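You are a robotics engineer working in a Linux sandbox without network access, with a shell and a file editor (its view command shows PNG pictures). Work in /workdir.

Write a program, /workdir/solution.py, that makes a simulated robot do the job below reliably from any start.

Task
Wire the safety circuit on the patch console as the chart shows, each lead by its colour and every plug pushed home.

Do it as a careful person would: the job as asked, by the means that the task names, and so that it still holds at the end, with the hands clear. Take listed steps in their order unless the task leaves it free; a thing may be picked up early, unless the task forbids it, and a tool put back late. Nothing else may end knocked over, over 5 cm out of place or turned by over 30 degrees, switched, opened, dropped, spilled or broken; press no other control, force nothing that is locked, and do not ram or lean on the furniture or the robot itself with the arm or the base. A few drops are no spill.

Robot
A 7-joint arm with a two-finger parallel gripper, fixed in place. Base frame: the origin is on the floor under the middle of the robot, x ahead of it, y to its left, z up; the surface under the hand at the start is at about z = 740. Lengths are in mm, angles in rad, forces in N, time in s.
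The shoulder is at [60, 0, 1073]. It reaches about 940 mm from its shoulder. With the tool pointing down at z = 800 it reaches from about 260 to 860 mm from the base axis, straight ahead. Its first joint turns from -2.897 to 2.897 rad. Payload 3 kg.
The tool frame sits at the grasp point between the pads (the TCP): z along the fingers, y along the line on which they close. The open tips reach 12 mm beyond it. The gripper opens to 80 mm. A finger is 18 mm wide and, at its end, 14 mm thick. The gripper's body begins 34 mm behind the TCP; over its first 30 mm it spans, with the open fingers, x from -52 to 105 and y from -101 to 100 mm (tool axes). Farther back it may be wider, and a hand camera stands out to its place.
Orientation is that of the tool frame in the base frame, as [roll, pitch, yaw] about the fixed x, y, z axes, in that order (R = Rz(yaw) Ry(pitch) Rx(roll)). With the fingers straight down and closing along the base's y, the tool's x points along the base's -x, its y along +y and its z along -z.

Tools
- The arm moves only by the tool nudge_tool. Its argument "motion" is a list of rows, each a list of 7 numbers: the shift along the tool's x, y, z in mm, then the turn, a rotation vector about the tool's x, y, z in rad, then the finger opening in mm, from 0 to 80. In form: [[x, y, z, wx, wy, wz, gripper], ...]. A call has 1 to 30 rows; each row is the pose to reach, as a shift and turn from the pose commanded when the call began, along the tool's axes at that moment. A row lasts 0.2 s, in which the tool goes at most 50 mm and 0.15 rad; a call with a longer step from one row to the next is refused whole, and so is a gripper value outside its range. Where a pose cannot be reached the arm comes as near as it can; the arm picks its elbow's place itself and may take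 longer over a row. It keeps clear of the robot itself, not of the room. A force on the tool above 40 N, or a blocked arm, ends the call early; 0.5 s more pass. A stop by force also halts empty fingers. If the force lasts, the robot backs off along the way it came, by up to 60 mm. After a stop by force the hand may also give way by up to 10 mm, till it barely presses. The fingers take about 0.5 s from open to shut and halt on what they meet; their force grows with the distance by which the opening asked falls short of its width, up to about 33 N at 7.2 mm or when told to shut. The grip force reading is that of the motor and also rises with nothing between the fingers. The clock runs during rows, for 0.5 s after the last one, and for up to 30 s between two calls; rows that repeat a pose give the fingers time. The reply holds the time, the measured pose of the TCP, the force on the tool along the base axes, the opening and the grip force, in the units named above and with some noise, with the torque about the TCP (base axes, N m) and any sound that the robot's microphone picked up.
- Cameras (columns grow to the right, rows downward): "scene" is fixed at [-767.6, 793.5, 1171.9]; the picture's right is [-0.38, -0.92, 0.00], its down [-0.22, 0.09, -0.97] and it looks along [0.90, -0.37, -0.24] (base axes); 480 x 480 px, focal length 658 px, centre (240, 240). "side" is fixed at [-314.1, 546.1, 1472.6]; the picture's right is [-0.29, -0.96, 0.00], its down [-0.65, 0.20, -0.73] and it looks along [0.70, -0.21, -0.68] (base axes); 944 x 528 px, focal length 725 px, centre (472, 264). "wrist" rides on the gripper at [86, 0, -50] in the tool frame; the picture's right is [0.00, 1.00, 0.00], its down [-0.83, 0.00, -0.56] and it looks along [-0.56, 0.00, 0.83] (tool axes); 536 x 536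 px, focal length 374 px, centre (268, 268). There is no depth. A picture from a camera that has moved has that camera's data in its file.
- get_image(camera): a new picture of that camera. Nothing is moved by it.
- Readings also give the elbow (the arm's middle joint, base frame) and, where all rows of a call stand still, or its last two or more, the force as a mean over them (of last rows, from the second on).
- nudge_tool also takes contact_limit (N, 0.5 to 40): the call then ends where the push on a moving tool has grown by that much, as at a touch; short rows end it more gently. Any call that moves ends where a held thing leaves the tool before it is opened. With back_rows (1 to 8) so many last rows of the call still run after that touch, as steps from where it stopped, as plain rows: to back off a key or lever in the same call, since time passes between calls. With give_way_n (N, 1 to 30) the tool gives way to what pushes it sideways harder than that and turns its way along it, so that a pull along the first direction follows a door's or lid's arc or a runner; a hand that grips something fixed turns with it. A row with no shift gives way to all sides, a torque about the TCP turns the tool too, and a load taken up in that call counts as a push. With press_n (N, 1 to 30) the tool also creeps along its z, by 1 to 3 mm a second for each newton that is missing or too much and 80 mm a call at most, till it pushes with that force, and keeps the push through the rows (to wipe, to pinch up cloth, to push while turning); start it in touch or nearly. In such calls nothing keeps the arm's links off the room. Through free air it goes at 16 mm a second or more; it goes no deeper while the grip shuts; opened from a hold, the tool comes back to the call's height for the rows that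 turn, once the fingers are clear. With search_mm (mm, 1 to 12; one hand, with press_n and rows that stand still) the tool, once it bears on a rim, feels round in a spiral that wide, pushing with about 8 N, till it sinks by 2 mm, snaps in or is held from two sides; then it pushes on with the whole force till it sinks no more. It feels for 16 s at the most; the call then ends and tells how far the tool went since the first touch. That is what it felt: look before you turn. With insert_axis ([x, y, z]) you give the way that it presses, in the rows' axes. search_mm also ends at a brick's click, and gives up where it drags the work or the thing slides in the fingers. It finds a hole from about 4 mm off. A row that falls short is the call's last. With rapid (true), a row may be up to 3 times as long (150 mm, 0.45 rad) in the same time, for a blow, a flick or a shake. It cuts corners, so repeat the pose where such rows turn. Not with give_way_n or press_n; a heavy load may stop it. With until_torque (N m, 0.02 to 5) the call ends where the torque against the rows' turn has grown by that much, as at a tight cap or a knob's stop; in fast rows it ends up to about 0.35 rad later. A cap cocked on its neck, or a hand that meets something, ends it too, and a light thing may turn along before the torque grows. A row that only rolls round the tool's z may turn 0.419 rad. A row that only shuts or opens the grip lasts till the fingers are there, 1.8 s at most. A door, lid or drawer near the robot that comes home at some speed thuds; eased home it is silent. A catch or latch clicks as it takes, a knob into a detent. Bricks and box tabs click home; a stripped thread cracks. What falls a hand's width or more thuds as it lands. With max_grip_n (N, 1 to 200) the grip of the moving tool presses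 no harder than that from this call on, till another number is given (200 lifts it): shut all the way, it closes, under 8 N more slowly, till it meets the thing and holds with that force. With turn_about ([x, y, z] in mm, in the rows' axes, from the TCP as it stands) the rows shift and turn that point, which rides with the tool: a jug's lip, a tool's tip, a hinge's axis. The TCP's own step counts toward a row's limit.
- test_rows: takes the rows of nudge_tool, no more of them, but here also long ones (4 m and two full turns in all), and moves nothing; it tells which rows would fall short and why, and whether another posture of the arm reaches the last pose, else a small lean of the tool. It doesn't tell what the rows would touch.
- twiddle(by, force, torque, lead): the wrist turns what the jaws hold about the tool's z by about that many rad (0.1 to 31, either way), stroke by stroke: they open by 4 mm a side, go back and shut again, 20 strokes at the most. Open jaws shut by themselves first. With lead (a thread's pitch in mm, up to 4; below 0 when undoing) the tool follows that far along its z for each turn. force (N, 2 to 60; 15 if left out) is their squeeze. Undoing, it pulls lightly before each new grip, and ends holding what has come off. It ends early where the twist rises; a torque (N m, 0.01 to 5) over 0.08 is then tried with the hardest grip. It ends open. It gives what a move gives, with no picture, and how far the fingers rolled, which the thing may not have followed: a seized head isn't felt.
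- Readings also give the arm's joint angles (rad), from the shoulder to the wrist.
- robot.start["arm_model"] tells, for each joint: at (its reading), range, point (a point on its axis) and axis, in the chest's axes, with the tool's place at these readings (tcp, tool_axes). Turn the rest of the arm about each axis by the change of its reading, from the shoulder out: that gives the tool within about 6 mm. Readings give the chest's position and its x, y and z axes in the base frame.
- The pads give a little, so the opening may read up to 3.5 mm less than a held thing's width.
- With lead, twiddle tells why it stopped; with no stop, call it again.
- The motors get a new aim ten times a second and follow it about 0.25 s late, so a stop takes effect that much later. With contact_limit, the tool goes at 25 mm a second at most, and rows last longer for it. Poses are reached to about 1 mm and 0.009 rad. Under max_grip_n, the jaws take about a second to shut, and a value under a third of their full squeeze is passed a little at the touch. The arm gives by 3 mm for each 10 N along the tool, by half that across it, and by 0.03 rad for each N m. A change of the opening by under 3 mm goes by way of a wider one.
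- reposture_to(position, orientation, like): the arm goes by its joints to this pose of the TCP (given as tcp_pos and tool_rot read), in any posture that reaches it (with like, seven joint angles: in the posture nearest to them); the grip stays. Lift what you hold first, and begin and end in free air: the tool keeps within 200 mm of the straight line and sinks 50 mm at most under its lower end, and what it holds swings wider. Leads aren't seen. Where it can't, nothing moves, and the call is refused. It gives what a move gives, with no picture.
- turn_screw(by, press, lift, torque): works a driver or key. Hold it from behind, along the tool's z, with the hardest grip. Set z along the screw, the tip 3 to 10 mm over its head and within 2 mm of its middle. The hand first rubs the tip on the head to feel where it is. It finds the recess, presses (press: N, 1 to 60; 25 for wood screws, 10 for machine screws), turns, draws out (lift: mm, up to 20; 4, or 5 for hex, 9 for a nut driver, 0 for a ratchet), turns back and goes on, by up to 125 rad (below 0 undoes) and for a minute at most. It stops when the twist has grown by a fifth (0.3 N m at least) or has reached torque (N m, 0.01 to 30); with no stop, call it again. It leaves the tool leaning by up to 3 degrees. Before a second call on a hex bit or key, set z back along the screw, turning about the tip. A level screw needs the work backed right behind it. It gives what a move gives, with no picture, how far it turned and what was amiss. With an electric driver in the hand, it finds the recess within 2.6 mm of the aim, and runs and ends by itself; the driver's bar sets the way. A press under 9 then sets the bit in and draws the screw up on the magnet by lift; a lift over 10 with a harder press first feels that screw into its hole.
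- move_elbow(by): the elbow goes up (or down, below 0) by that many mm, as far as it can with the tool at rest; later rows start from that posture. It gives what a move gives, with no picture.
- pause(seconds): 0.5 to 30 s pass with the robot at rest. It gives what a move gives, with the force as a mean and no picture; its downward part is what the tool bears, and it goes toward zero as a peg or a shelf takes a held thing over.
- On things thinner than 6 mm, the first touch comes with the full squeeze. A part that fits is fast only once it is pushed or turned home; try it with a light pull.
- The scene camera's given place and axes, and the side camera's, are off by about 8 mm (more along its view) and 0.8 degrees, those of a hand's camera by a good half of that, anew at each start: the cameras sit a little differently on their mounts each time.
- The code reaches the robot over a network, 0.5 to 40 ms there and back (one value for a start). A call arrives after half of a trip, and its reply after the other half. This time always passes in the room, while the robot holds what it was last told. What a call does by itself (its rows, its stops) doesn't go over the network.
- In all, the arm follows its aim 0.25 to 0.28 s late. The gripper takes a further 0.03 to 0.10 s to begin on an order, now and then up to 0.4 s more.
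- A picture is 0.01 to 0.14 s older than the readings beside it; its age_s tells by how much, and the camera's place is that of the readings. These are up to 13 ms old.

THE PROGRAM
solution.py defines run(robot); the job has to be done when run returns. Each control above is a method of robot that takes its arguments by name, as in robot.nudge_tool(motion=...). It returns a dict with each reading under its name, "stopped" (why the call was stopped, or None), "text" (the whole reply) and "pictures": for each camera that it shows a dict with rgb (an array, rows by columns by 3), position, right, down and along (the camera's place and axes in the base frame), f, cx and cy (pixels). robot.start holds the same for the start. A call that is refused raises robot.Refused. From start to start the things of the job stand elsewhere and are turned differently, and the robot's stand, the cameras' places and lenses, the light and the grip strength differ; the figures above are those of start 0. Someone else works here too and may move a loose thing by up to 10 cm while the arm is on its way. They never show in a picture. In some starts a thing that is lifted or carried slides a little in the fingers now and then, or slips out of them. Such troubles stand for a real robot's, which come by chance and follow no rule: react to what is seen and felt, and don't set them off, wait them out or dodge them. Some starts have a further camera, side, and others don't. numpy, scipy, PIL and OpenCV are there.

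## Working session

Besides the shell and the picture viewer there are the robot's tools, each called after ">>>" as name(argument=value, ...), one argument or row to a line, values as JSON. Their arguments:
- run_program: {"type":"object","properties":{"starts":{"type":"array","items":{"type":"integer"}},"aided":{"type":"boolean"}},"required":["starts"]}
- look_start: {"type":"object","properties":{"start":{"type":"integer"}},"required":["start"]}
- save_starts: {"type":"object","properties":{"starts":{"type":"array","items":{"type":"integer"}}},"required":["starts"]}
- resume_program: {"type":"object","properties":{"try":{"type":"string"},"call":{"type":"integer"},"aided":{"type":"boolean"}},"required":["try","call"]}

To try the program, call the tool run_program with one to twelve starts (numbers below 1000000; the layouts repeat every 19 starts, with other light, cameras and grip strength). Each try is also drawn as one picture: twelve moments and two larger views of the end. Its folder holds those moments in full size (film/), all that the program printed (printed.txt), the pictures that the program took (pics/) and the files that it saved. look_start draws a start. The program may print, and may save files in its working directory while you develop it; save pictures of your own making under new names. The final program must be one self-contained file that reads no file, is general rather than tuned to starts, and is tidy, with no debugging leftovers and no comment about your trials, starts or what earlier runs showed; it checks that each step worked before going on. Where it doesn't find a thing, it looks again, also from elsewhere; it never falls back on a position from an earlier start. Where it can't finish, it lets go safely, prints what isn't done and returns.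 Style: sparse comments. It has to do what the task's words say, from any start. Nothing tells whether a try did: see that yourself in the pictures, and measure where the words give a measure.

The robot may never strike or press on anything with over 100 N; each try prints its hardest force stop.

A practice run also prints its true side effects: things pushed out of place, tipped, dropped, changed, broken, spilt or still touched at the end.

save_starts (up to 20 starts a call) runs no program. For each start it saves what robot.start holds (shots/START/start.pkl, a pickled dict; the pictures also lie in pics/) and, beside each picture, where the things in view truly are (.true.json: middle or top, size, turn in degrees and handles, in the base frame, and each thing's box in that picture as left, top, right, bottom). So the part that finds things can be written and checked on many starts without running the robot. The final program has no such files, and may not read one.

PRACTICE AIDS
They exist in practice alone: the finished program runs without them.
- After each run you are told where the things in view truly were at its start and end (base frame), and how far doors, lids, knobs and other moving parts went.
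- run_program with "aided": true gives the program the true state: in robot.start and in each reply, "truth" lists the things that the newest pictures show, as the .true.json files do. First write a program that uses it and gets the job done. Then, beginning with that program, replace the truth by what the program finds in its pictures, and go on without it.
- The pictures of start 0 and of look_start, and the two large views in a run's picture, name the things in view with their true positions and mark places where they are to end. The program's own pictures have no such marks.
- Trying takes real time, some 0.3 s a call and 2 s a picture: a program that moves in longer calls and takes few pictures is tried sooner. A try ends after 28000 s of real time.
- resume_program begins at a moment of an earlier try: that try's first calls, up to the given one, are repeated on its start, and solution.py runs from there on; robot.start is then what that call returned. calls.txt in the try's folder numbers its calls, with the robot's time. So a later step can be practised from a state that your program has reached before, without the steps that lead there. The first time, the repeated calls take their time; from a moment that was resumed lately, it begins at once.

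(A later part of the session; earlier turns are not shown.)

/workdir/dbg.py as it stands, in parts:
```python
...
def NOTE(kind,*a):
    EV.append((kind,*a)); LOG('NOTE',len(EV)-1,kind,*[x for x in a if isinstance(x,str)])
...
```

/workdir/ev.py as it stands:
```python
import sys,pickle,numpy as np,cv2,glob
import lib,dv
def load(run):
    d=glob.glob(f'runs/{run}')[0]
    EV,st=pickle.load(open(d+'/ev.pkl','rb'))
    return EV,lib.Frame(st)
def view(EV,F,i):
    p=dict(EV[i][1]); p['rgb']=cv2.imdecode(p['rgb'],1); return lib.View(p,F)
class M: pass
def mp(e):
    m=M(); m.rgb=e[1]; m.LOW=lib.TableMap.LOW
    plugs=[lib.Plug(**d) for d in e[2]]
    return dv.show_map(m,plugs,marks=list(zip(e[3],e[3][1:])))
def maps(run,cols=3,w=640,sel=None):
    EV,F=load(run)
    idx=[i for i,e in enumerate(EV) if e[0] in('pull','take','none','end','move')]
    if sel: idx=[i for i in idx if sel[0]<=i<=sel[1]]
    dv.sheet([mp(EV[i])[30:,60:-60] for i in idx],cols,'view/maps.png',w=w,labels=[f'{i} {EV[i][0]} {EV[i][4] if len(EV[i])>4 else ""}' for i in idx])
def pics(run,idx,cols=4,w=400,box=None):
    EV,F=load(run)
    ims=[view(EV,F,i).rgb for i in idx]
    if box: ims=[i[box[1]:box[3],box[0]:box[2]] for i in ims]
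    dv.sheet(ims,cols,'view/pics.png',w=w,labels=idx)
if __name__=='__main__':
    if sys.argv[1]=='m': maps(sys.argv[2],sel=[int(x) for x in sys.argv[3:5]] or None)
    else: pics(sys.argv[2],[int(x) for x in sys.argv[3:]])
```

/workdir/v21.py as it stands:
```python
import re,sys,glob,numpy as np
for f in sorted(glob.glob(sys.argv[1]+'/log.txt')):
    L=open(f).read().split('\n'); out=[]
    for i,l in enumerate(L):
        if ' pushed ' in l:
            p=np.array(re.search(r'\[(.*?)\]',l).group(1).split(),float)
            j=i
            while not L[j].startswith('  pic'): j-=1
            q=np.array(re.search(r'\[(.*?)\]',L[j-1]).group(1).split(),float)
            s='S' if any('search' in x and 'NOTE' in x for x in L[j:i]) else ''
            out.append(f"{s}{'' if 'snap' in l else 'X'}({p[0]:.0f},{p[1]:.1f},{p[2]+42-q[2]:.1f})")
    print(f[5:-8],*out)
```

>>> run_program(
  starts=[21,22,24,25,29,31,33,36],
)

```text
start 21: the program ran to its end; ended at 1275 s after 572 calls; force stops 0; side effects: none; picture: runs/013_start21/film.png
truly, at the start (base frame, mm): red lead middle [578.0, 337.0, 743.0]; red plug middle [456.0, 418.0, 746.0], turned 140.0 degrees; red plug middle [484.0, 449.0, 746.0], turned 141.0 degrees; yellow lead middle [94.0, 592.0, 743.0]; yellow plug middle [180.0, 474.0, 746.0], turned 143.0 degrees; yellow plug middle [210.0, 503.0, 746.0], turned 145.0 degrees; green lead middle [455.0, 145.0, 736.0]; green plug middle [407.0, 282.0, 746.0], turned -11.0 degrees; green plug middle [448.0, 290.0, 746.0], turned 8.0 degrees; black lead middle [302.0, 602.0, 743.0]; black plug middle [433.0, 541.0, 746.0], turned -122.0 degrees; black plug middle [446.0, 570.0, 746.0], turned -112.0 degrees; blue lead middle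 [276.0, 578.0, 745.0]; blue plug middle [285.0, 434.0, 746.0], turned -135.0 degrees; blue plug middle [351.0, 445.0, 746.0], turned -164.0 degrees
truly, at the end (base frame, mm): red lead middle [368.0, 482.0, 761.0]; red plug middle [385.0, 632.0, 782.0], turned 147.0 degrees; red plug middle [521.0, 497.0, 782.0], turned -154.0 degrees; yellow lead middle [374.0, 521.0, 774.0]; yellow plug middle [554.0, 463.0, 782.0], turned 117.0 degrees; yellow plug middle [317.0, 700.0, 782.0], turned 134.0 degrees; green lead middle [369.0, 498.0, 776.0]; green plug middle [453.0, 565.0, 782.0], turned -123.0 degrees; green plug middle [351.0, 666.0, 782.0], turned 107.0 degrees; black lead middle [429.0, 407.0, 770.0]; black plug middle [487.0, 531.0, 782.0], turned 112.0 degrees; black plug middle [589.0, 429.0, 782.0], turned 135.0 degrees; blue lead middle [450.0, 433.0, 771.0]; blue plug middle [419.0, 599.0, 782.0], turned 139.0 degrees; blue plug middle [622.0, 395.0, 782.0], turned 140.0 degrees; wiring chart middle [663.0, 684.0, 908.0], turned -51.0 degrees
black lead: the cable was missed; trying again
19 steps

start 22: the program ran to its end; ended at 2303 s after 1144 calls; force stops 0; side effects: none; picture: runs/013_start22/film.png
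truly, at the start (base frame, mm): red lead middle [507.0, -89.0, 743.0]; red plug middle [458.0, 37.0, 746.0], turned 130.0 degrees; red plug middle [494.0, 59.0, 746.0], turned 117.0 degrees; yellow lead middle [314.0, 359.0, 743.0]; yellow plug middle [337.0, 214.0, 746.0], turned 121.0 degrees; yellow plug middle [377.0, 227.0, 746.0], turned 129.0 degrees; green lead middle [346.0, -179.0, 743.0]; green plug middle [356.0, -33.0, 746.0], turned 73.0 degrees; green plug middle [397.0, -42.0, 746.0], turned 66.0 degrees; black lead middle [532.0, 352.0, 743.0]; black plug middle [517.0, 214.0, 746.0], turned 67.0 degrees; black plug middle [558.0, 205.0, 746.0], turned 78.0 degrees; blue lead middle [408.0, 228.0, 743.0]; blue plug middle [355.0, 90.0, 746.0], turned 75.0 degrees; blue plug middle [397.0, 86.0, 746.0], turned 86.0 degrees
truly, at the end (base frame, mm): red lead middle [542.0, 159.0, 774.0]; red plug middle [569.0, 225.0, 782.0], turned 83.0 degrees; red plug middle [569.0, 33.0, 782.0], turned -110.0 degrees; yellow lead middle [497.0, 149.0, 770.0]; yellow plug middle [569.0, 321.0, 782.0], turned 89.0 degrees; yellow plug middle [569.0, -15.0, 782.0], turned 77.0 degrees; green lead middle [453.0, 232.0, 770.0]; green plug middle [569.0, 273.0, 782.0], turned -73.0 degrees; green plug middle [568.0, 129.0, 782.0], turned 89.0 degrees; black lead middle [489.0, 74.0, 775.0]; black plug middle [569.0, 81.0, 782.0], turned 93.0 degrees; black plug middle [569.0, -63.0, 782.0], turned -86.0 degrees; blue lead middle [504.0, 59.0, 773.0]; blue plug middle [569.0, 177.0, 782.0], turned 90.0 degrees; blue plug middle [568.0, -111.0, 782.0], turned 89.0 degrees; wiring chart middle [809.0, 90.0, 908.0], turned -92.0 degrees
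yellow lead: the lead is caught; trying again
yellow lead: the plug didn't snap home; trying again
yellow lead: the cable was missed; trying again
blue lead: the plug has moved; trying again
black lead: the plug didn't snap home; trying again
black lead: the plug didn't snap home; trying again
black lead: the plug didn't snap home; trying again
black lead: the plug didn't snap home; trying again
yellow lead: the plug is covered; trying again
yellow lead: the lead is caught; trying again
yellow lead: the lead is caught; trying again
press 4 6.0
38 steps

start 24: the program ran to its end; ended at 1664 s after 990 calls; force stops 0; side effects: none; picture: runs/013_start24/film.png
truly, at the start (base frame, mm): red lead middle [624.0, 270.0, 743.0]; red plug middle [498.0, 345.0, 746.0], turned 143.0 degrees; red plug middle [525.0, 378.0, 746.0], turned 144.0 degrees; yellow lead middle [129.0, 570.0, 743.0]; yellow plug middle [220.0, 456.0, 746.0], turned 146.0 degrees; yellow plug middle [249.0, 486.0, 746.0], turned 148.0 degrees; green lead middle [448.0, 266.0, 743.0]; green plug middle [323.0, 341.0, 746.0], turned 136.0 degrees; green plug middle [349.0, 374.0, 746.0], turned 129.0 degrees; black lead middle [350.0, 605.0, 743.0]; black plug middle [446.0, 494.0, 746.0], turned 133.0 degrees; black plug middle [473.0, 526.0, 746.0], turned 126.0 degrees; blue lead middle [215.0, 641.0, 743.0]; blue plug middle [278.0, 509.0, 746.0], turned 111.0 degrees; blue plug middle [313.0, 533.0, 746.0], turned 113.0 degrees
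truly, at the end (base frame, mm): red lead middle [455.0, 532.0, 773.0]; red plug middle [420.0, 597.0, 782.0], turned 135.0 degrees; red plug middle [556.0, 461.0, 782.0], turned 136.0 degrees; yellow lead middle [394.0, 469.0, 761.0]; yellow plug middle [590.0, 427.0, 782.0], turned -122.0 degrees; yellow plug middle [353.0, 665.0, 782.0], turned 147.0 degrees; green lead middle [343.0, 501.0, 762.0]; green plug middle [386.0, 631.0, 782.0], turned -45.0 degrees; green plug middle [486.0, 527.0, 781.0], turned -94.0 degrees; black lead middle [476.0, 345.0, 762.0]; black plug middle [522.0, 495.0, 782.0], turned -45.0 degrees; black plug middle [624.0, 393.0, 782.0], turned -8.0 degrees; blue lead middle [487.0, 393.0, 772.0]; blue plug middle [658.0, 360.0, 782.0], turned 56.0 degrees; blue plug middle [454.0, 563.0, 782.0], turned 8.0 degrees; wiring chart middle [647.0, 698.0, 908.0], turned -56.0 degrees
blue lead: the plug is covered; trying again
press 4 5.0
press 4 5.5
press 4 5.0
press 4 5.0
press 4 5.0
press 4 5.5
press 4 4.5
press 4 4.5
press 4 5.0
press 4 4.5
press 4 5.0
press 4 5.0
press 4 4.5
press 4 5.0
press 4 5.0
press 4 4.5
press 4 5.0
press 4 4.5
press 4 5.0
press 4 5.0
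press 4 5.0
press 4 4.5
press 4 4.5
press 4 5.5
Not finished: it took too many attempts. Not wired: not known.

start 25: the program ran to its end; ended at 1062 s after 541 calls; force stops 0; side effects: none; picture: runs/013_start25/film.png
truly, at the start (base frame, mm): red lead middle [636.0, 255.0, 743.0]; red plug middle [513.0, 334.0, 746.0], turned 141.0 degrees; red plug middle [541.0, 366.0, 746.0], turned 142.0 degrees; yellow lead middle [157.0, 528.0, 743.0]; yellow plug middle [214.0, 393.0, 746.0], turned 130.0 degrees; yellow plug middle [250.0, 415.0, 746.0], turned 132.0 degrees; green lead middle [466.0, 186.0, 743.0]; green plug middle [352.0, 277.0, 746.0], turned 128.0 degrees; green plug middle [383.0, 306.0, 746.0], turned 121.0 degrees; black lead middle [324.0, 522.0, 743.0]; black plug middle [408.0, 399.0, 746.0], turned 125.0 degrees; black plug middle [434.0, 433.0, 746.0], turned 138.0 degrees; blue lead middle [293.0, 578.0, 744.0]; blue plug middle [303.0, 435.0, 746.0], turned 103.0 degrees; blue plug middle [345.0, 441.0, 746.0], turned 88.0 degrees
truly, at the end (base frame, mm): red lead middle [316.0, 449.0, 758.0]; red plug middle [349.0, 597.0, 782.0], turned 136.0 degrees; red plug middle [485.0, 461.0, 782.0], turned 129.0 degrees; yellow lead middle [342.0, 478.0, 776.0]; yellow plug middle [519.0, 428.0, 782.0], turned -47.0 degrees; yellow plug middle [282.0, 665.0, 782.0], turned -14.0 degrees; green lead middle [276.0, 474.0, 766.0]; green plug middle [315.0, 631.0, 782.0], turned 55.0 degrees; green plug middle [417.0, 529.0, 782.0], turned 137.0 degrees; black lead middle [400.0, 392.0, 762.0]; black plug middle [451.0, 495.0, 782.0], turned -49.0 degrees; black plug middle [553.0, 394.0, 782.0], turned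 -157.0 degrees; blue lead middle [416.0, 420.0, 772.0]; blue plug middle [383.0, 563.0, 782.0], turned 133.0 degrees; blue plug middle [587.0, 360.0, 782.0], turned -54.0 degrees; wiring chart middle [666.0, 666.0, 908.0], turned -44.0 degrees
blue lead: the cable was missed; trying again
blue lead: the cable was missed; trying again
blue lead: the plug has slipped out; trying again
18 steps

start 29: the program ran to its end; ended at 1747 s after 925 calls; force stops 0; side effects: none; picture: runs/013_start29/film.png
truly, at the start (base frame, mm): red lead middle [643.0, 332.0, 743.0]; red plug middle [522.0, 384.0, 746.0], turned -176.0 degrees; red plug middle [529.0, 425.0, 746.0], turned 164.0 degrees; yellow lead middle [206.0, 516.0, 743.0]; yellow plug middle [289.0, 395.0, 746.0], turned 142.0 degrees; yellow plug middle [320.0, 424.0, 746.0], turned 144.0 degrees; green lead middle [515.0, 201.0, 743.0]; green plug middle [392.0, 279.0, 746.0], turned 134.0 degrees; green plug middle [420.0, 311.0, 746.0], turned 127.0 degrees; black lead middle [350.0, 641.0, 744.0]; black plug middle [438.0, 533.0, 746.0], turned -20.0 degrees; black plug middle [457.0, 537.0, 746.0], turned 103.0 degrees; blue lead middle [344.0, 575.0, 743.0]; blue plug middle [371.0, 431.0, 746.0], turned 86.0 degrees; blue plug middle [410.0, 446.0, 746.0], turned 89.0 degrees
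truly, at the end (base frame, mm): red lead middle [429.0, 455.0, 753.0]; red plug middle [420.0, 597.0, 782.0], turned -46.0 degrees; red plug middle [556.0, 461.0, 782.0], turned -78.0 degrees; yellow lead middle [394.0, 469.0, 760.0]; yellow plug middle [590.0, 427.0, 782.0], turned -80.0 degrees; yellow plug middle [353.0, 665.0, 782.0], turned -60.0 degrees; green lead middle [198.0, 406.0, 550.0]; green plug middle [187.0, 402.0, 291.0], turned 99.0 degrees; green plug middle [230.0, 464.0, 749.0], turned 151.0 degrees; black lead middle [508.0, 460.0, 811.0]; black plug middle [624.0, 393.0, 782.0], turned 133.0 degrees; black plug middle [522.0, 495.0, 782.0], turned -10.0 degrees; blue lead middle [501.0, 417.0, 771.0]; blue plug middle [454.0, 563.0, 782.0], turned -156.0 degrees; blue plug middle [658.0, 359.0, 782.0], turned 82.0 degrees
green lead: the plug didn't snap home; trying again
green lead: the lead is caught; trying again
green lead: the plug isn't square in the fingers; trying again
green lead: the plug isn't square in the fingers; trying again
green lead: the plug isn't square in the fingers; trying again
green lead: the plug isn't square in the fingers; trying again
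green lead: the plug isn't square in the fingers; trying again
green lead: the plug isn't square in the fingers; trying again
green lead: the plug isn't square in the fingers; trying again
green lead: the plug isn't square in the fingers; trying again
green lead: the plug isn't square in the fingers; trying again
green lead: the plug isn't square in the fingers; trying again
green lead: the plug isn't square in the fingers; trying again
green lead: the plug isn't square in the fingers; trying again
green lead: the plug isn't square in the fingers; trying again
green lead: the plug isn't square in the fingers; trying again
green lead: the plug isn't square in the fingers; trying again
green lead: the plug isn't square in the fingers; trying again
green lead: the plug isn't square in the fingers; trying again
green lead: the plug isn't square in the fingers; trying again
green lead: the plug isn't square in the fingers; trying again
green lead: the plug isn't square in the fingers; trying again
green lead: the plug isn't square in the fingers; trying again
green lead: the plug isn't square in the fingers; trying again
green lead: the plug isn't square in the fingers; trying again
green lead: the plug isn't square in the fingers; trying again
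green lead: the plug isn't square in the fingers; trying again
Not finished: it took too many attempts. Not wired: socket 2 (green), socket 5 (green).

start 31: the program ran to its end; ended at 1512 s after 718 calls; force stops 0; side effects: none; picture: runs/013_start31/film.png
truly, at the start (base frame, mm): red lead middle [435.0, 221.0, 745.0]; red plug middle [312.0, 301.0, 746.0], turned -81.0 degrees; red plug middle [341.0, 331.0, 746.0], turned -123.0 degrees; yellow lead middle [3.0, 410.0, 741.0]; yellow plug middle [131.0, 339.0, 746.0], turned -107.0 degrees; yellow plug middle [145.0, 378.0, 746.0], turned -124.0 degrees; green lead middle [400.0, 207.0, 743.0]; green plug middle [257.0, 212.0, 746.0], turned -134.0 degrees; green plug middle [259.0, 253.0, 746.0], turned -147.0 degrees; black lead middle [196.0, 559.0, 743.0]; black plug middle [291.0, 459.0, 746.0], turned 116.0 degrees; black plug middle [325.0, 484.0, 746.0], turned 128.0 degrees; blue lead middle [126.0, 447.0, 743.0]; blue plug middle [234.0, 350.0, 746.0], turned 133.0 degrees; blue plug middle [258.0, 385.0, 746.0], turned 135.0 degrees
truly, at the end (base frame, mm): red lead middle [357.0, 381.0, 771.0]; red plug middle [449.0, 356.0, 782.0], turned -45.0 degrees; red plug middle [315.0, 490.0, 782.0], turned 137.0 degrees; yellow lead middle [288.0, 360.0, 759.0]; yellow plug middle [484.0, 321.0, 782.0], turned -55.0 degrees; yellow plug middle [247.0, 559.0, 782.0], turned -170.0 degrees; green lead middle [321.0, 370.0, 771.0]; green plug middle [382.0, 423.0, 782.0], turned 126.0 degrees; green plug middle [281.0, 524.0, 782.0], turned 118.0 degrees; black lead middle [376.0, 253.0, 756.0]; black plug middle [416.0, 389.0, 782.0], turned -150.0 degrees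; black plug middle [518.0, 287.0, 782.0], turned -115.0 degrees; blue lead middle [362.0, 272.0, 758.0]; blue plug middle [552.0, 253.0, 782.0], turned -51.0 degrees; blue plug middle [348.0, 457.0, 782.0], turned 147.0 degrees; wiring chart middle [651.0, 549.0, 908.0], turned -49.0 degrees
blue lead: the lead is caught; trying again
blue lead: the plug has moved; trying again
blue lead: the plug didn't snap home; trying again
red lead: the cable was missed; trying again
red lead: the plug didn't snap home; trying again
red lead: the lead is caught; trying again
24 steps

start 33: the program ran to its end; ended at 1649 s after 758 calls; force stops 0; side effects: none; picture: runs/013_start33/film.png
truly, at the start (base frame, mm): red lead middle [470.0, 212.0, 743.0]; red plug middle [373.0, 318.0, 746.0], turned 121.0 degrees; red plug middle [407.0, 342.0, 746.0], turned 130.0 degrees; yellow lead middle [133.0, 400.0, 743.0]; yellow plug middle [208.0, 274.0, 746.0], turned 139.0 degrees; yellow plug middle [241.0, 301.0, 746.0], turned 135.0 degrees; green lead middle [542.0, 98.0, 743.0]; green plug middle [417.0, 174.0, 746.0], turned 136.0 degrees; green plug middle [443.0, 206.0, 746.0], turned 130.0 degrees; black lead middle [241.0, 503.0, 743.0]; black plug middle [326.0, 384.0, 746.0], turned 128.0 degrees; black plug middle [356.0, 413.0, 746.0], turned 121.0 degrees; blue lead middle [155.0, 464.0, 743.0]; blue plug middle [246.0, 349.0, 746.0], turned 127.0 degrees; blue plug middle [275.0, 380.0, 746.0], turned 126.0 degrees
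truly, at the end (base frame, mm): red lead middle [324.0, 330.0, 769.0]; red plug middle [314.0, 491.0, 782.0], turned -71.0 degrees; red plug middle [450.0, 355.0, 782.0], turned -90.0 degrees; yellow lead middle [288.0, 363.0, 761.0]; yellow plug middle [484.0, 321.0, 782.0], turned -43.0 degrees; yellow plug middle [246.0, 559.0, 782.0], turned -71.0 degrees; green lead middle [244.0, 379.0, 764.0]; green plug middle [280.0, 525.0, 782.0], turned 139.0 degrees; green plug middle [382.0, 423.0, 782.0], turned 136.0 degrees; black lead middle [382.0, 239.0, 763.0]; black plug middle [518.0, 287.0, 782.0], turned 137.0 degrees; black plug middle [416.0, 389.0, 782.0], turned 65.0 degrees; blue lead middle [367.0, 274.0, 756.0]; blue plug middle [552.0, 253.0, 782.0], turned 82.0 degrees; blue plug middle [348.0, 457.0, 782.0], turned -89.0 degrees; wiring chart middle [663.0, 527.0, 908.0], turned -39.0 degrees
red lead: the plug has moved; trying again
red lead: the cable has slipped out; trying again
red lead: the plug isn't square in the fingers; trying again
red lead: the plug is covered; trying again
red lead: the plug has moved; trying again
blue lead: the lead is caught; trying again
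yellow lead: the lead is caught; trying again
red lead: the plug has moved; trying again
red lead: the plug has moved; trying again
29 steps

start 36: the program ran to its end; ended at 984 s after 466 calls; force stops 0; side effects: none; picture: runs/013_start36/film.png
truly, at the start (base frame, mm): red lead middle [583.0, 282.0, 743.0]; red plug middle [467.0, 370.0, 746.0], turned 137.0 degrees; red plug middle [497.0, 400.0, 746.0], turned 137.0 degrees; yellow lead middle [167.0, 543.0, 744.0]; yellow plug middle [248.0, 414.0, 746.0], turned 166.0 degrees; yellow plug middle [271.0, 453.0, 746.0], turned 152.0 degrees; green lead middle [404.0, 222.0, 742.0]; green plug middle [318.0, 341.0, 746.0], turned 27.0 degrees; green plug middle [355.0, 360.0, 746.0], turned 47.0 degrees; black lead middle [262.0, 698.0, 743.0]; black plug middle [366.0, 594.0, 746.0], turned 137.0 degrees; black plug middle [391.0, 628.0, 746.0], turned 131.0 degrees; blue lead middle [285.0, 545.0, 744.0]; blue plug middle [416.0, 480.0, 746.0], turned 96.0 degrees; blue plug middle [429.0, 520.0, 746.0], turned 100.0 degrees
truly, at the end (base frame, mm): red lead middle [370.0, 480.0, 765.0]; red plug middle [385.0, 632.0, 782.0], turned 161.0 degrees; red plug middle [521.0, 497.0, 782.0], turned 137.0 degrees; yellow lead middle [364.0, 499.0, 774.0]; yellow plug middle [555.0, 463.0, 782.0], turned 78.0 degrees; yellow plug middle [317.0, 700.0, 782.0], turned 165.0 degrees; green lead middle [314.0, 521.0, 769.0]; green plug middle [351.0, 666.0, 782.0], turned -41.0 degrees; green plug middle [453.0, 565.0, 782.0], turned -144.0 degrees; black lead middle [460.0, 446.0, 762.0]; black plug middle [588.0, 429.0, 782.0], turned -37.0 degrees; black plug middle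 [487.0, 531.0, 782.0], turned -115.0 degrees; blue lead middle [447.0, 442.0, 774.0]; blue plug middle [622.0, 395.0, 782.0], turned 124.0 degrees; blue plug middle [419.0, 598.0, 782.0], turned -162.0 degrees; wiring chart middle [717.0, 652.0, 908.0], turned -43.0 degrees
15 steps
```

```bash
cd /workdir; python v21.py 'runs/013_*'; grep -a -v '^  \.' runs/013_start24/log.txt | grep -a -v '^  pic' | cut -c1-160 | grep -av '^laying\|^pinch\|^order\|^grip' | head -130 | tail -100
```

```text
013_start21 (-24,0.5,0.8) (-24,1.2,0.2) (-25,0.7,-0.5) (-24,1.1,-1.1) (-26,0.7,-0.5) (-26,0.7,0.0) (-24,0.5,0.0) (-23,0.5,0.4) (-25,0.7,0.5) (-24,0.9,-0.2)
013_start22 (-26,0.1,-0.4) (-26,0.2,0.2) (-29,0.3,-0.3) (-28,0.3,-0.3) (-26,0.3,-0.1) X(-29,0.4,-1.4) X(-29,0.4,0.2) (-26,0.3,-0.1) (-24,0.4,-0.7) (-27,0.4,0.4) X(-30,0.0,-0.5) X(-31,0.3,-0.1) X(-28,0.8,0.3) X(-28,0.4,0.4) SX(-32,0.5,2.2) X(-29,-0.1,0.2) SX(-28,0.4,2.4) X(-28,0.1,-0.3) X(-29,0.3,-0.8) (-26,0.0,0.4) (-27,0.1,-0.3) (-28,0.3,0.2)
013_start24 (-25,-0.5,-0.5) (-26,-0.8,0.1) (-26,-0.7,-0.8) (-24,-0.2,-0.7) (-27,-0.2,-0.1) (-25,-0.5,-0.5) (-26,-0.4,-0.1) (-27,-0.3,-1.3) X(-28,0.0,0.3) (-28,-0.2,-0.5) (-25,-0.3,-0.3) (-29,-0.2,0.2) (-29,-0.7,-1.0) (-29,-0.5,-0.7) (-28,-0.6,-0.5) (-29,0.0,-0.1) (-27,-0.4,-0.7) (-29,-0.3,-0.7) (-28,-0.3,-0.4) (-27,-0.3,-0.7) (-27,-0.1,-1.1) (-28,-0.2,-0.1) (-27,0.1,-1.0) (-29,-1.0,-0.1) (-28,-0.3,-0.2) (-29,-0.1,-0.2) (-29,-0.5,-0.0) (-28,-0.5,-0.3) (-28,-0.3,0.2) (-28,-0.0,-0.1) (-27,-0.9,-0.3) (-27,-0.8,-0.7) (-29,-0.6,-0.2) (-31,-0.2,0.1) (-27,-0.5,-0.8)
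013_start25 (-26,-0.2,-0.7) (-26,-0.0,-1.3) (-25,0.1,0.0) (-25,0.4,-0.4) (-26,-0.1,-0.6) (-26,-0.4,-0.5) (-27,0.2,-0.3) (-26,0.2,-0.5) (-27,-0.3,-0.9) (-27,-0.0,-1.6)
013_start29 (-24,0.3,0.2) (-23,0.7,-1.4) (-26,0.2,-0.2) (-24,0.2,-0.2) (-24,0.5,-0.4) (-24,0.6,-0.5) (-26,0.5,0.4) (-25,-0.2,-1.3) X(-28,0.7,-0.4) X(-29,0.5,-0.2)
013_start31 S(-26,0.8,-1.4) (-25,1.3,-1.0) (-24,1.1,0.2) X(-36,1.8,-2.0) X(-28,1.3,0.4) (-27,-0.1,0.3) (-27,0.9,-0.7) (-30,0.9,-0.7) SX(-44,-4.9,-4.6) (-27,0.8,-0.5) (-28,0.8,-1.3) (-28,1.1,0.3) S(-31,1.2,0.7)
013_start33 (-26,-0.4,-0.2) S(-30,-0.7,0.6) (-26,-0.7,-0.3) (-25,-0.7,0.6) (-24,-0.5,-0.0) (-24,-0.3,-0.0) (-26,-0.5,-0.0) (-25,-0.7,1.0) (-24,-0.6,-0.0) S(-26,-0.3,-1.6)
013_start36 (-27,1.0,-0.2) S(-26,1.5,-0.1) (-25,1.5,0.1) (-26,1.4,-0.6) (-25,1.3,0.2) (-25,1.2,-0.5) (-25,1.5,0.7) (-25,1.2,-0.0) (-26,1.4,0.2) (-25,1.4,0.7)
ready yellow [(0, [-212.0, 167.0], 1.0), (8, [-255.0, 165.0], 0.96)]
NOTE 91 take yellow
NOTE 93 refined [-0.51  0.5   0.  ] 0.2 0.96
NOTE 99 pushed [-26.52  -0.21   9.56] heard: snap
ready yellow [(8, [-255.0, 166.0], 0.96)]
NOTE 103 take yellow
NOTE 105 refined [ 1.2 -0.7  0. ] 2.6 0.95
NOTE 111 pushed [-25.44  -0.51   9.86] heard: snap
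ready blue [(0, [-218.0, -309.0], 1.0), (0, [-172.0, -336.0], 1.0)]
NOTE 115 take blue
NOTE 117 refined [-0.65  2.38  0.  ] 0.5 0.90
NOTE 123 pushed [-25.78  -0.39  11.46] heard: snap
ready blue [(0, [-216.0, -315.0], 1.0)]
NOTE 127 take blue
NOTE 129 refined [0.1 1.4 0. ] 1.6 0.90
NOTE 135 pushed [-27.45  -0.31   9.36] heard: snap
ready green [(0, [-220.0, 10.0], 1.0), (0, [-263.0, 7.0], 0.99)]
NOTE 139 move green
NOTE 142 spotted [-0.71 -1.55  2.  ] 0.73
ready green [(0, [-219.0, -306.0], 1.0), (0, [-172.0, -336.0], 1.0)]
NOTE 148 take green
NOTE 150 refined [-1.24  3.51  0.  ] -0.2 0.89
NOTE 156 pushed [-27.62   0.03  11.56] 
NOTE 158 pushed [-27.83  -0.18  10.86] heard: snap
ready green [(90, [-227.0, -246.0], 1.0)]
NOTE 162 move green
NOTE 165 spotted [0.16 0.49 5.  ] 0.75
ready green [(0, [-198.0, -354.0], 1.0)]
NOTE 171 take green
NOTE 173 refined [-0.21  2.36  0.  ] 1.5 0.90
NOTE 179 pushed [-24.99  -0.29  10.26] heard: snap
NOTE 183 none
seated 0 1.0 0.87
seated 1 0.5 0.75
seated 2 0.0 0.87
seated 3 0.0 0.84
seated 4 5.0 0.85
seated 5 0.0 0.63
seated 6 1.5 0.73
seated 7 1.0 0.93
seated 8 0.0 0.8
seated 9 1.0 0.85
NOTE 187 pushed [-29.39  -0.18  11.06] heard: snap
NOTE 191 none
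seated 0 1.0 0.87
seated 1 1.0 0.75
seated 2 0.5 0.88
seated 3 0.5 0.82
seated 4 5.5 0.8
seated 5 -0.5 0.58
seated 6 1.5 0.72
seated 7 1.0 0.91
seated 8 0.0 0.77
seated 9 1.0 0.85
NOTE 195 pushed [-28.89  -0.68  10.46] heard: snap
NOTE 199 none
seated 0 1.0 0.88
seated 1 1.0 0.74
seated 2 0.5 0.86
seated 3 0.5 0.85
seated 4 5.0 0.83
seated 5 -0.5 0.62
seated 6 1.5 0.73
seated 7 1.0 0.91
seated 8 0.0 0.79
seated 9 1.0 0.86
NOTE 203 pushed [-29.1   -0.47  10.06] heard: snap
NOTE 207 none
seated 0 1.0 0.88
seated 1 1.0 0.74
seated 2 0.0 0.86
seated 3 0.5 0.83
seated 4 5.0 0.8
seated 5 -0.5 0.6
seated 6 1.5 0.72
seated 7 1.0 0.92
seated 8 0.0 0.78
seated 9 1.0 0.85
NOTE 211 pushed [-28.26  -0.61  10.36] heard: snap
NOTE 215 none
seated 0 1.0 0.85
seated 1 1.0 0.74
seated 2 0.5 0.86
seated 3 0.5 0.83
seated 4 5.0 0.82
seated 5 0.0 0.6
seated 6 1.5 0.72
seated 7 1.0 0.93
seated 8 0.0 0.81
seated 9 1.0 0.86
NOTE 219 pushed [-29.46   0.03  11.26] heard: snap
NOTE 223 none
seated 0 1.0 0.87
seated 1 1.0 0.76
seated 2 0.5 0.87
seated 3 0.5 0.84
seated 4 5.5 0.81
seated 5 -0.5 0.58
seated 6 1.5 0.72
seated 7 1.0 0.94
```

```bash
cd /workdir && python ev.py m 013_start24 0 200
```

```text
(no output)
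```

View /workdir/view/maps.png

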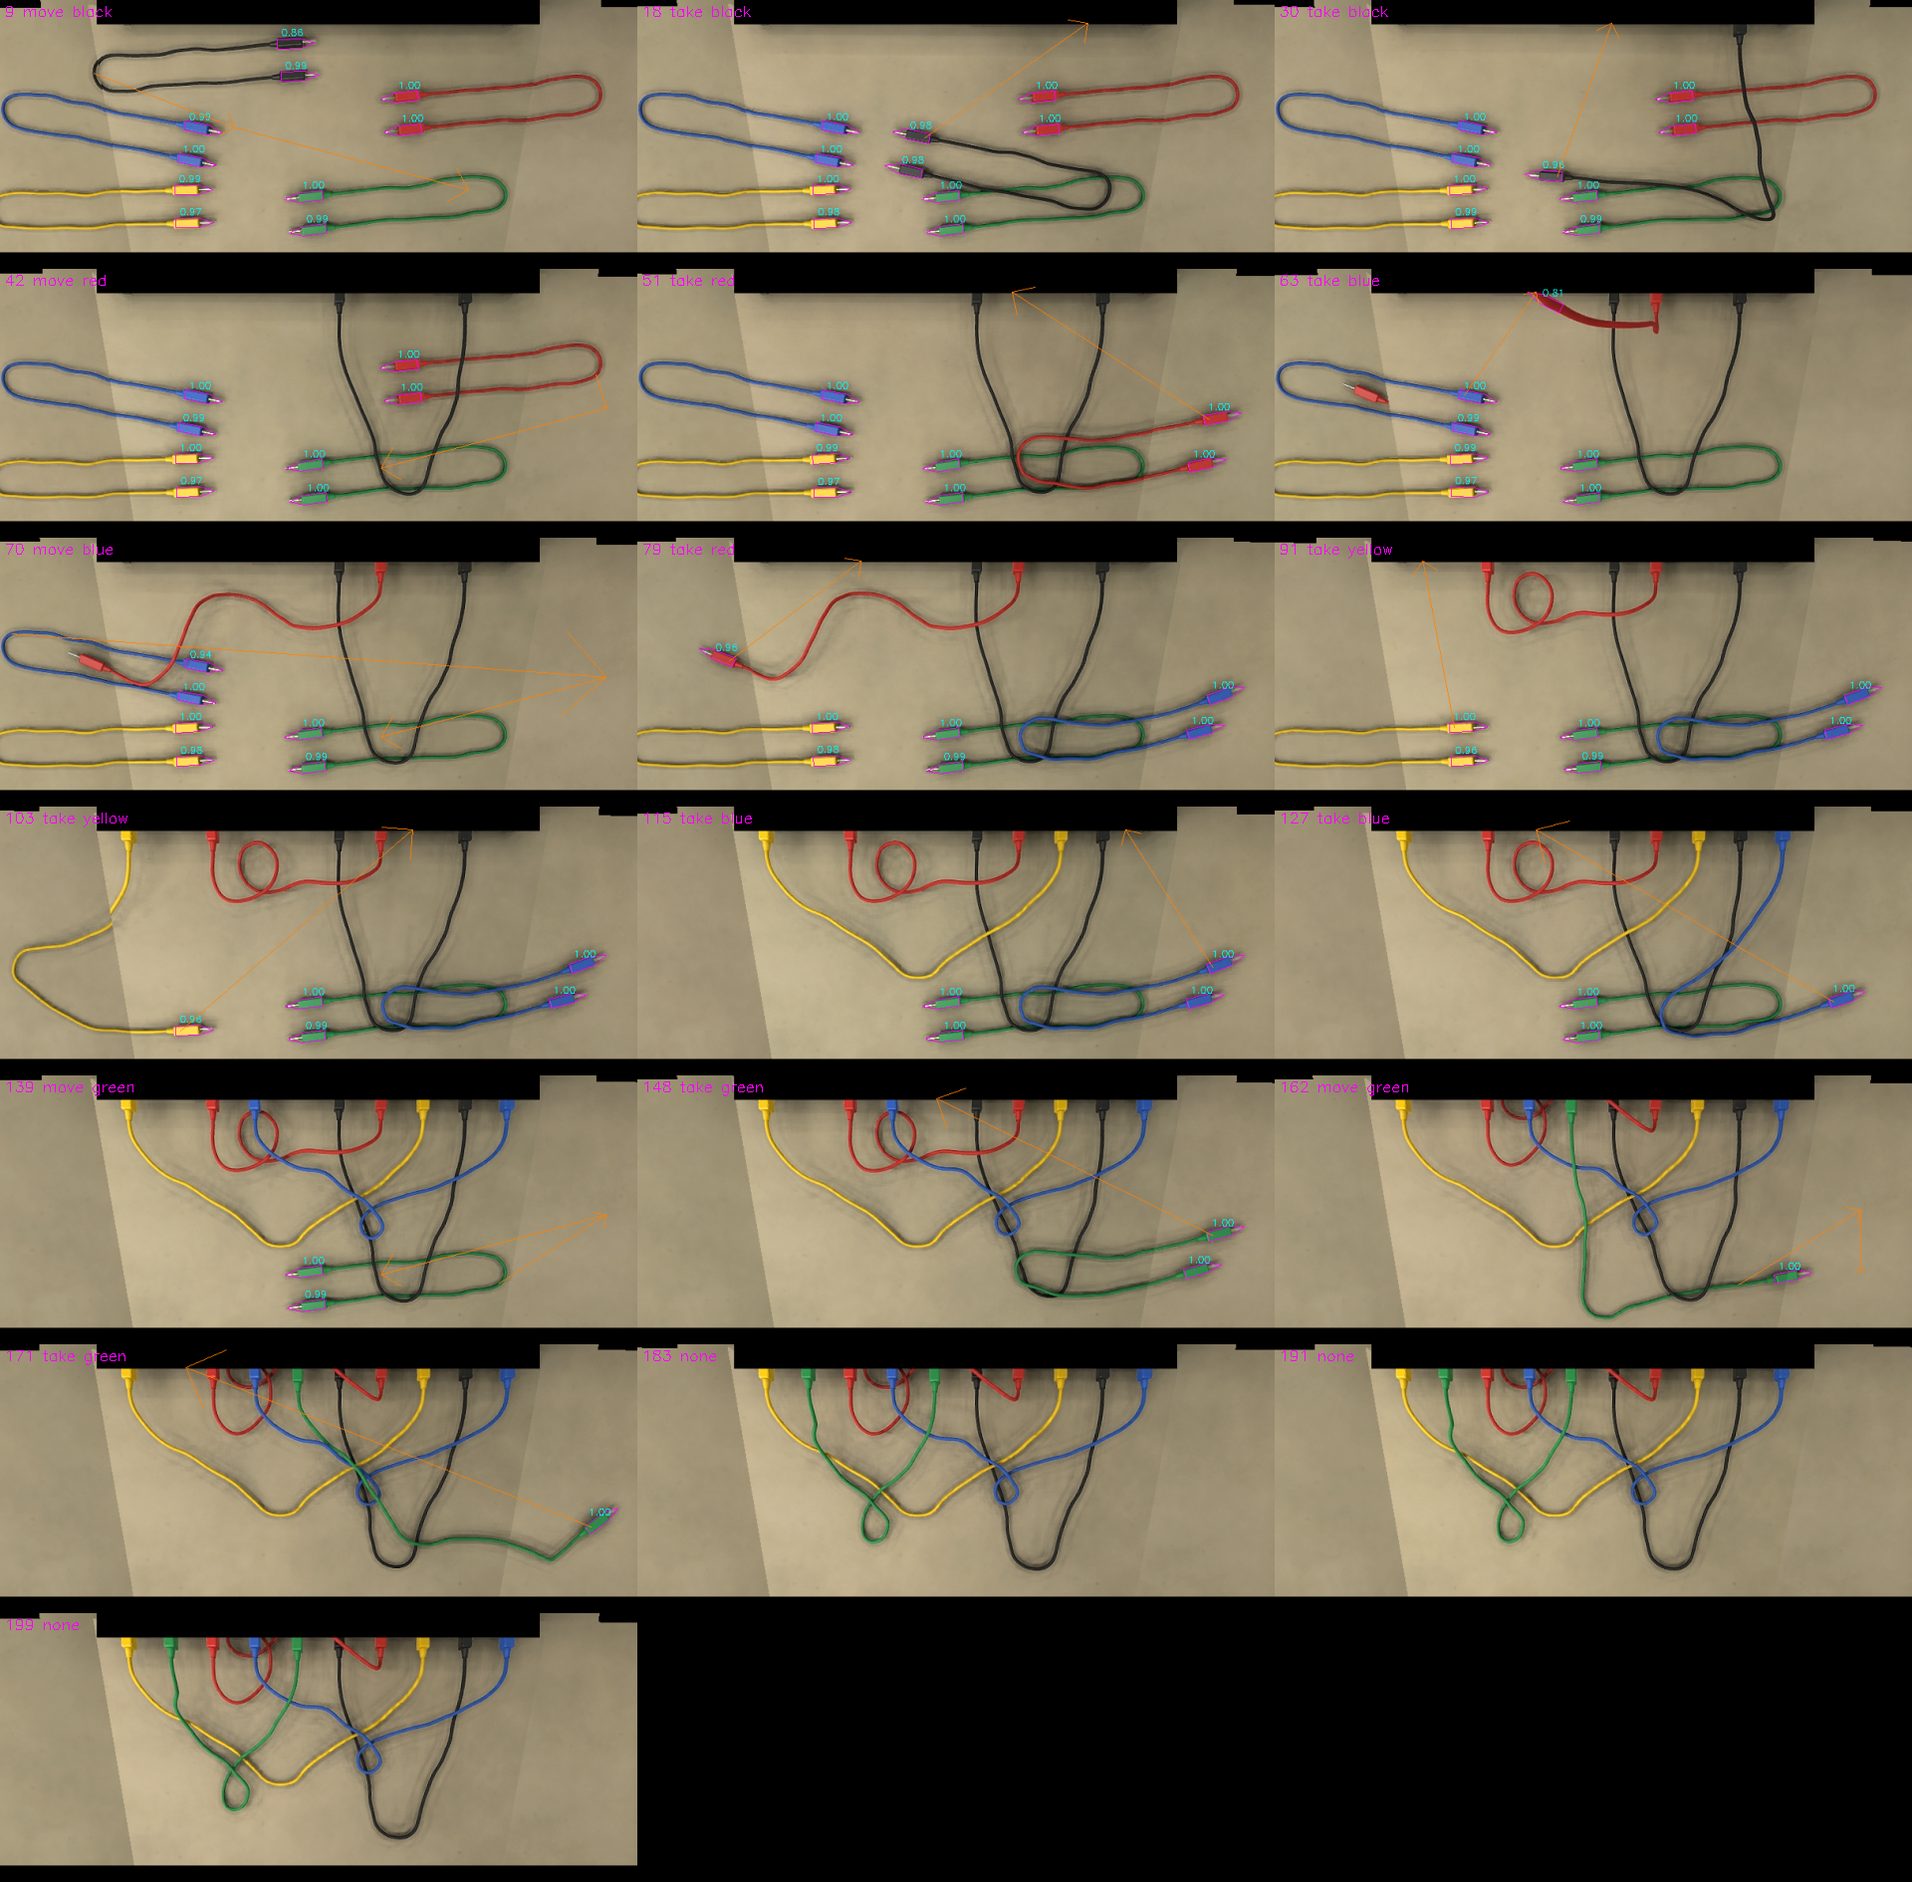

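```bash
cd /workdir && python ev.py p 013_start24 60 61 62 152 153 154 155 157 184 185 186 188
```

```text
(no output)
```

View /workdir/view/pics.png

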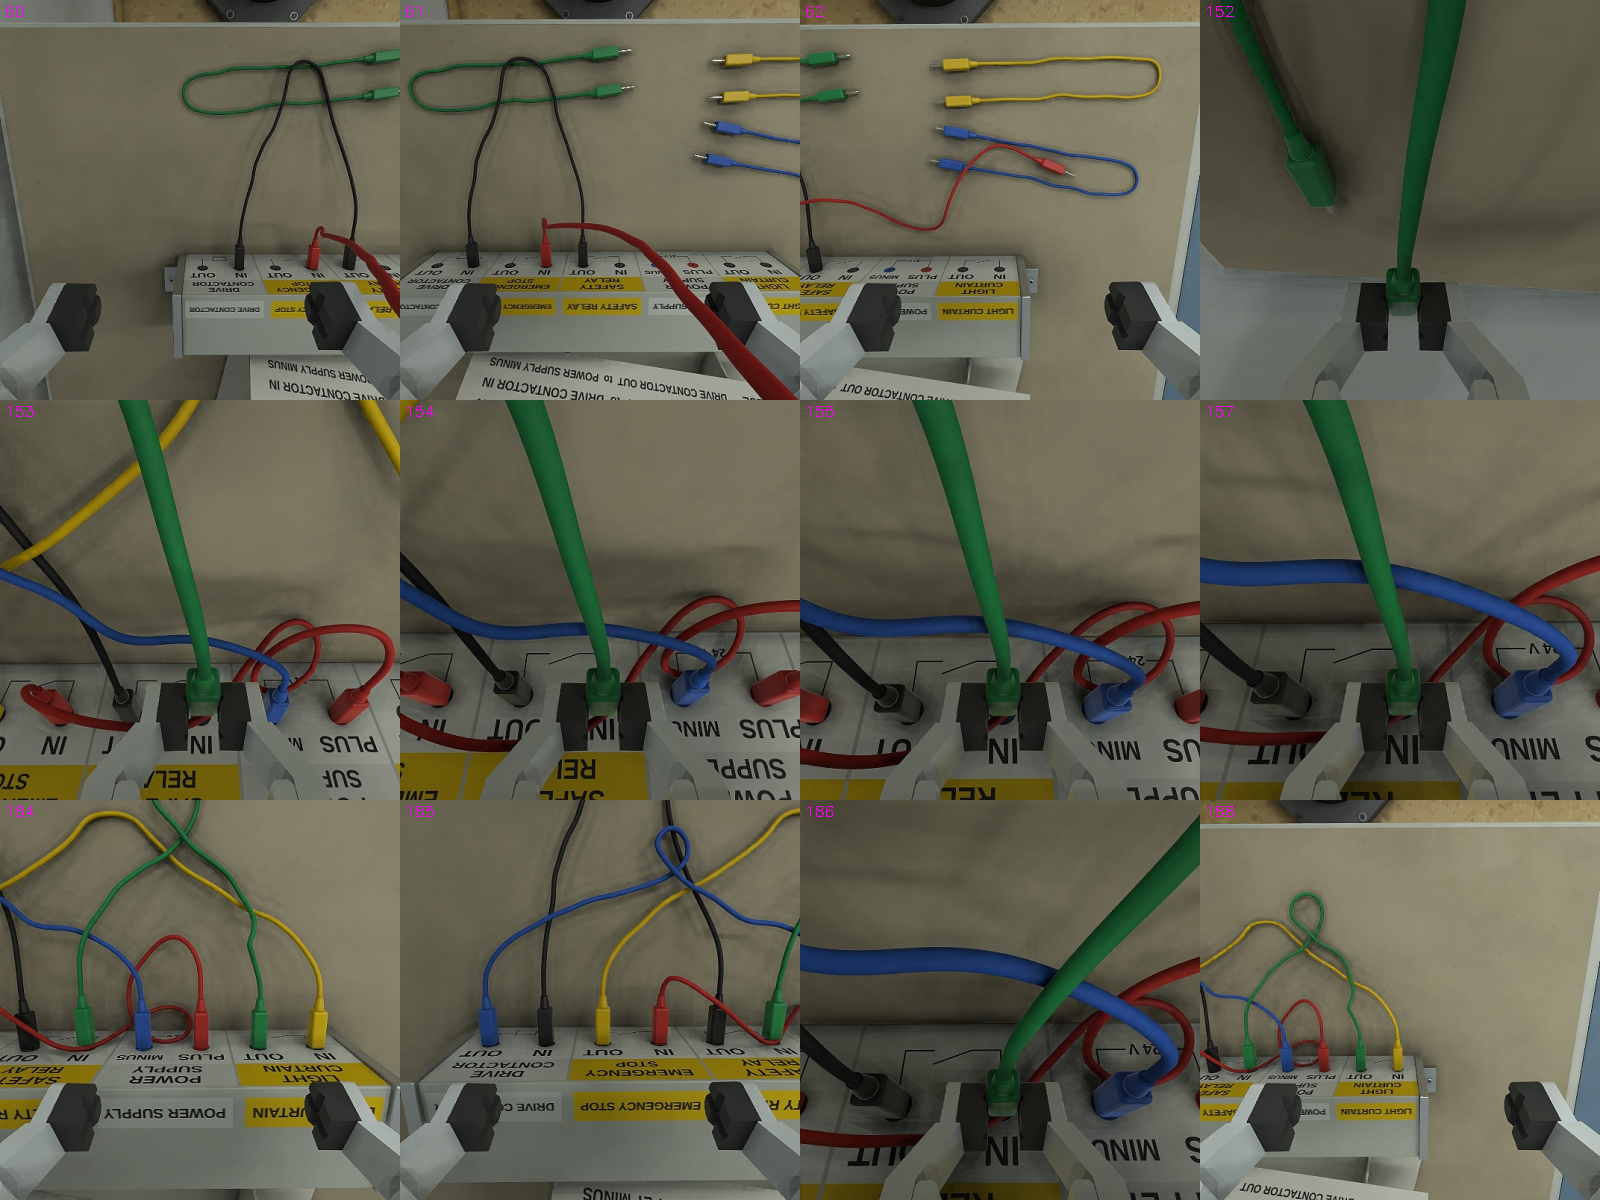

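```bash
cd /workdir && cat > lg.sh <<'EOF'
#!/bin/bash
grep -a '^NOTE\|^ready\|^seated' runs/$1/log.txt | cut -c1-130 | grep -av 'refined\|spotted' | awk -v a=${2:-0} -v b=${3:-9999} '/^NOTE/{n=$2} n>=a&&n<=b'
EOF
chmod +x lg.sh; ./lg.sh 013_start29 100 215; python ev.py m 013_start29 0 215
```

```text
NOTE 100 pushed [-24.03   0.49  11.61] heard: snap
ready yellow [(0, [-247.0, 88.0], 0.94)]
NOTE 104 take yellow
NOTE 112 pushed [-24.22   0.55  10.71] heard: snap
ready black [(8, [-138.0, -178.0], 1.0), (35, [-195.0, -185.0], 0.93)]
NOTE 116 move black
ready black [(0, [-163.0, 327.0], 0.99), (0, [-224.0, 306.0], 0.9)]
NOTE 125 take black
NOTE 133 pushed [-26.48   0.5   10.71] heard: snap
ready black [(0, [-225.0, 243.0], 0.98)]
NOTE 137 take black
NOTE 145 pushed [-24.68  -0.24  10.41] heard: snap
ready green [(0, [-257.0, -88.0], 1.0), (0, [-215.0, -84.0], 0.95)]
NOTE 149 take green
NOTE 157 pushed [-27.79   0.66  10.81] 
NOTE 159 pushed [-28.92   0.52  11.21] 
NOTE 160 trouble the plug didn't snap home
ready green [(0, [-210.0, 142.0], 0.98)]
NOTE 164 move green
NOTE 169 trouble the lead is caught
ready green [(2, [-244.0, 164.0], 0.99)]
NOTE 173 take green
NOTE 177 trouble the plug isn't square in the fingers
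ready green [(91, [-246.0, 163.0], 0.99)]
NOTE 181 take green
NOTE 185 trouble the plug isn't square in the fingers
ready green [(183, [-246.0, 164.0], 0.99)]
NOTE 189 take green
NOTE 193 trouble the plug isn't square in the fingers
ready green [(275, [-244.0, 163.0], 0.99)]
NOTE 197 take green
NOTE 201 trouble the plug isn't square in the fingers
ready green [(364, [-243.0, 163.0], 0.99)]
NOTE 205 take green
NOTE 209 trouble the plug isn't square in the fingers
ready green [(451, [-244.0, 164.0], 0.99)]
NOTE 213 take green
```

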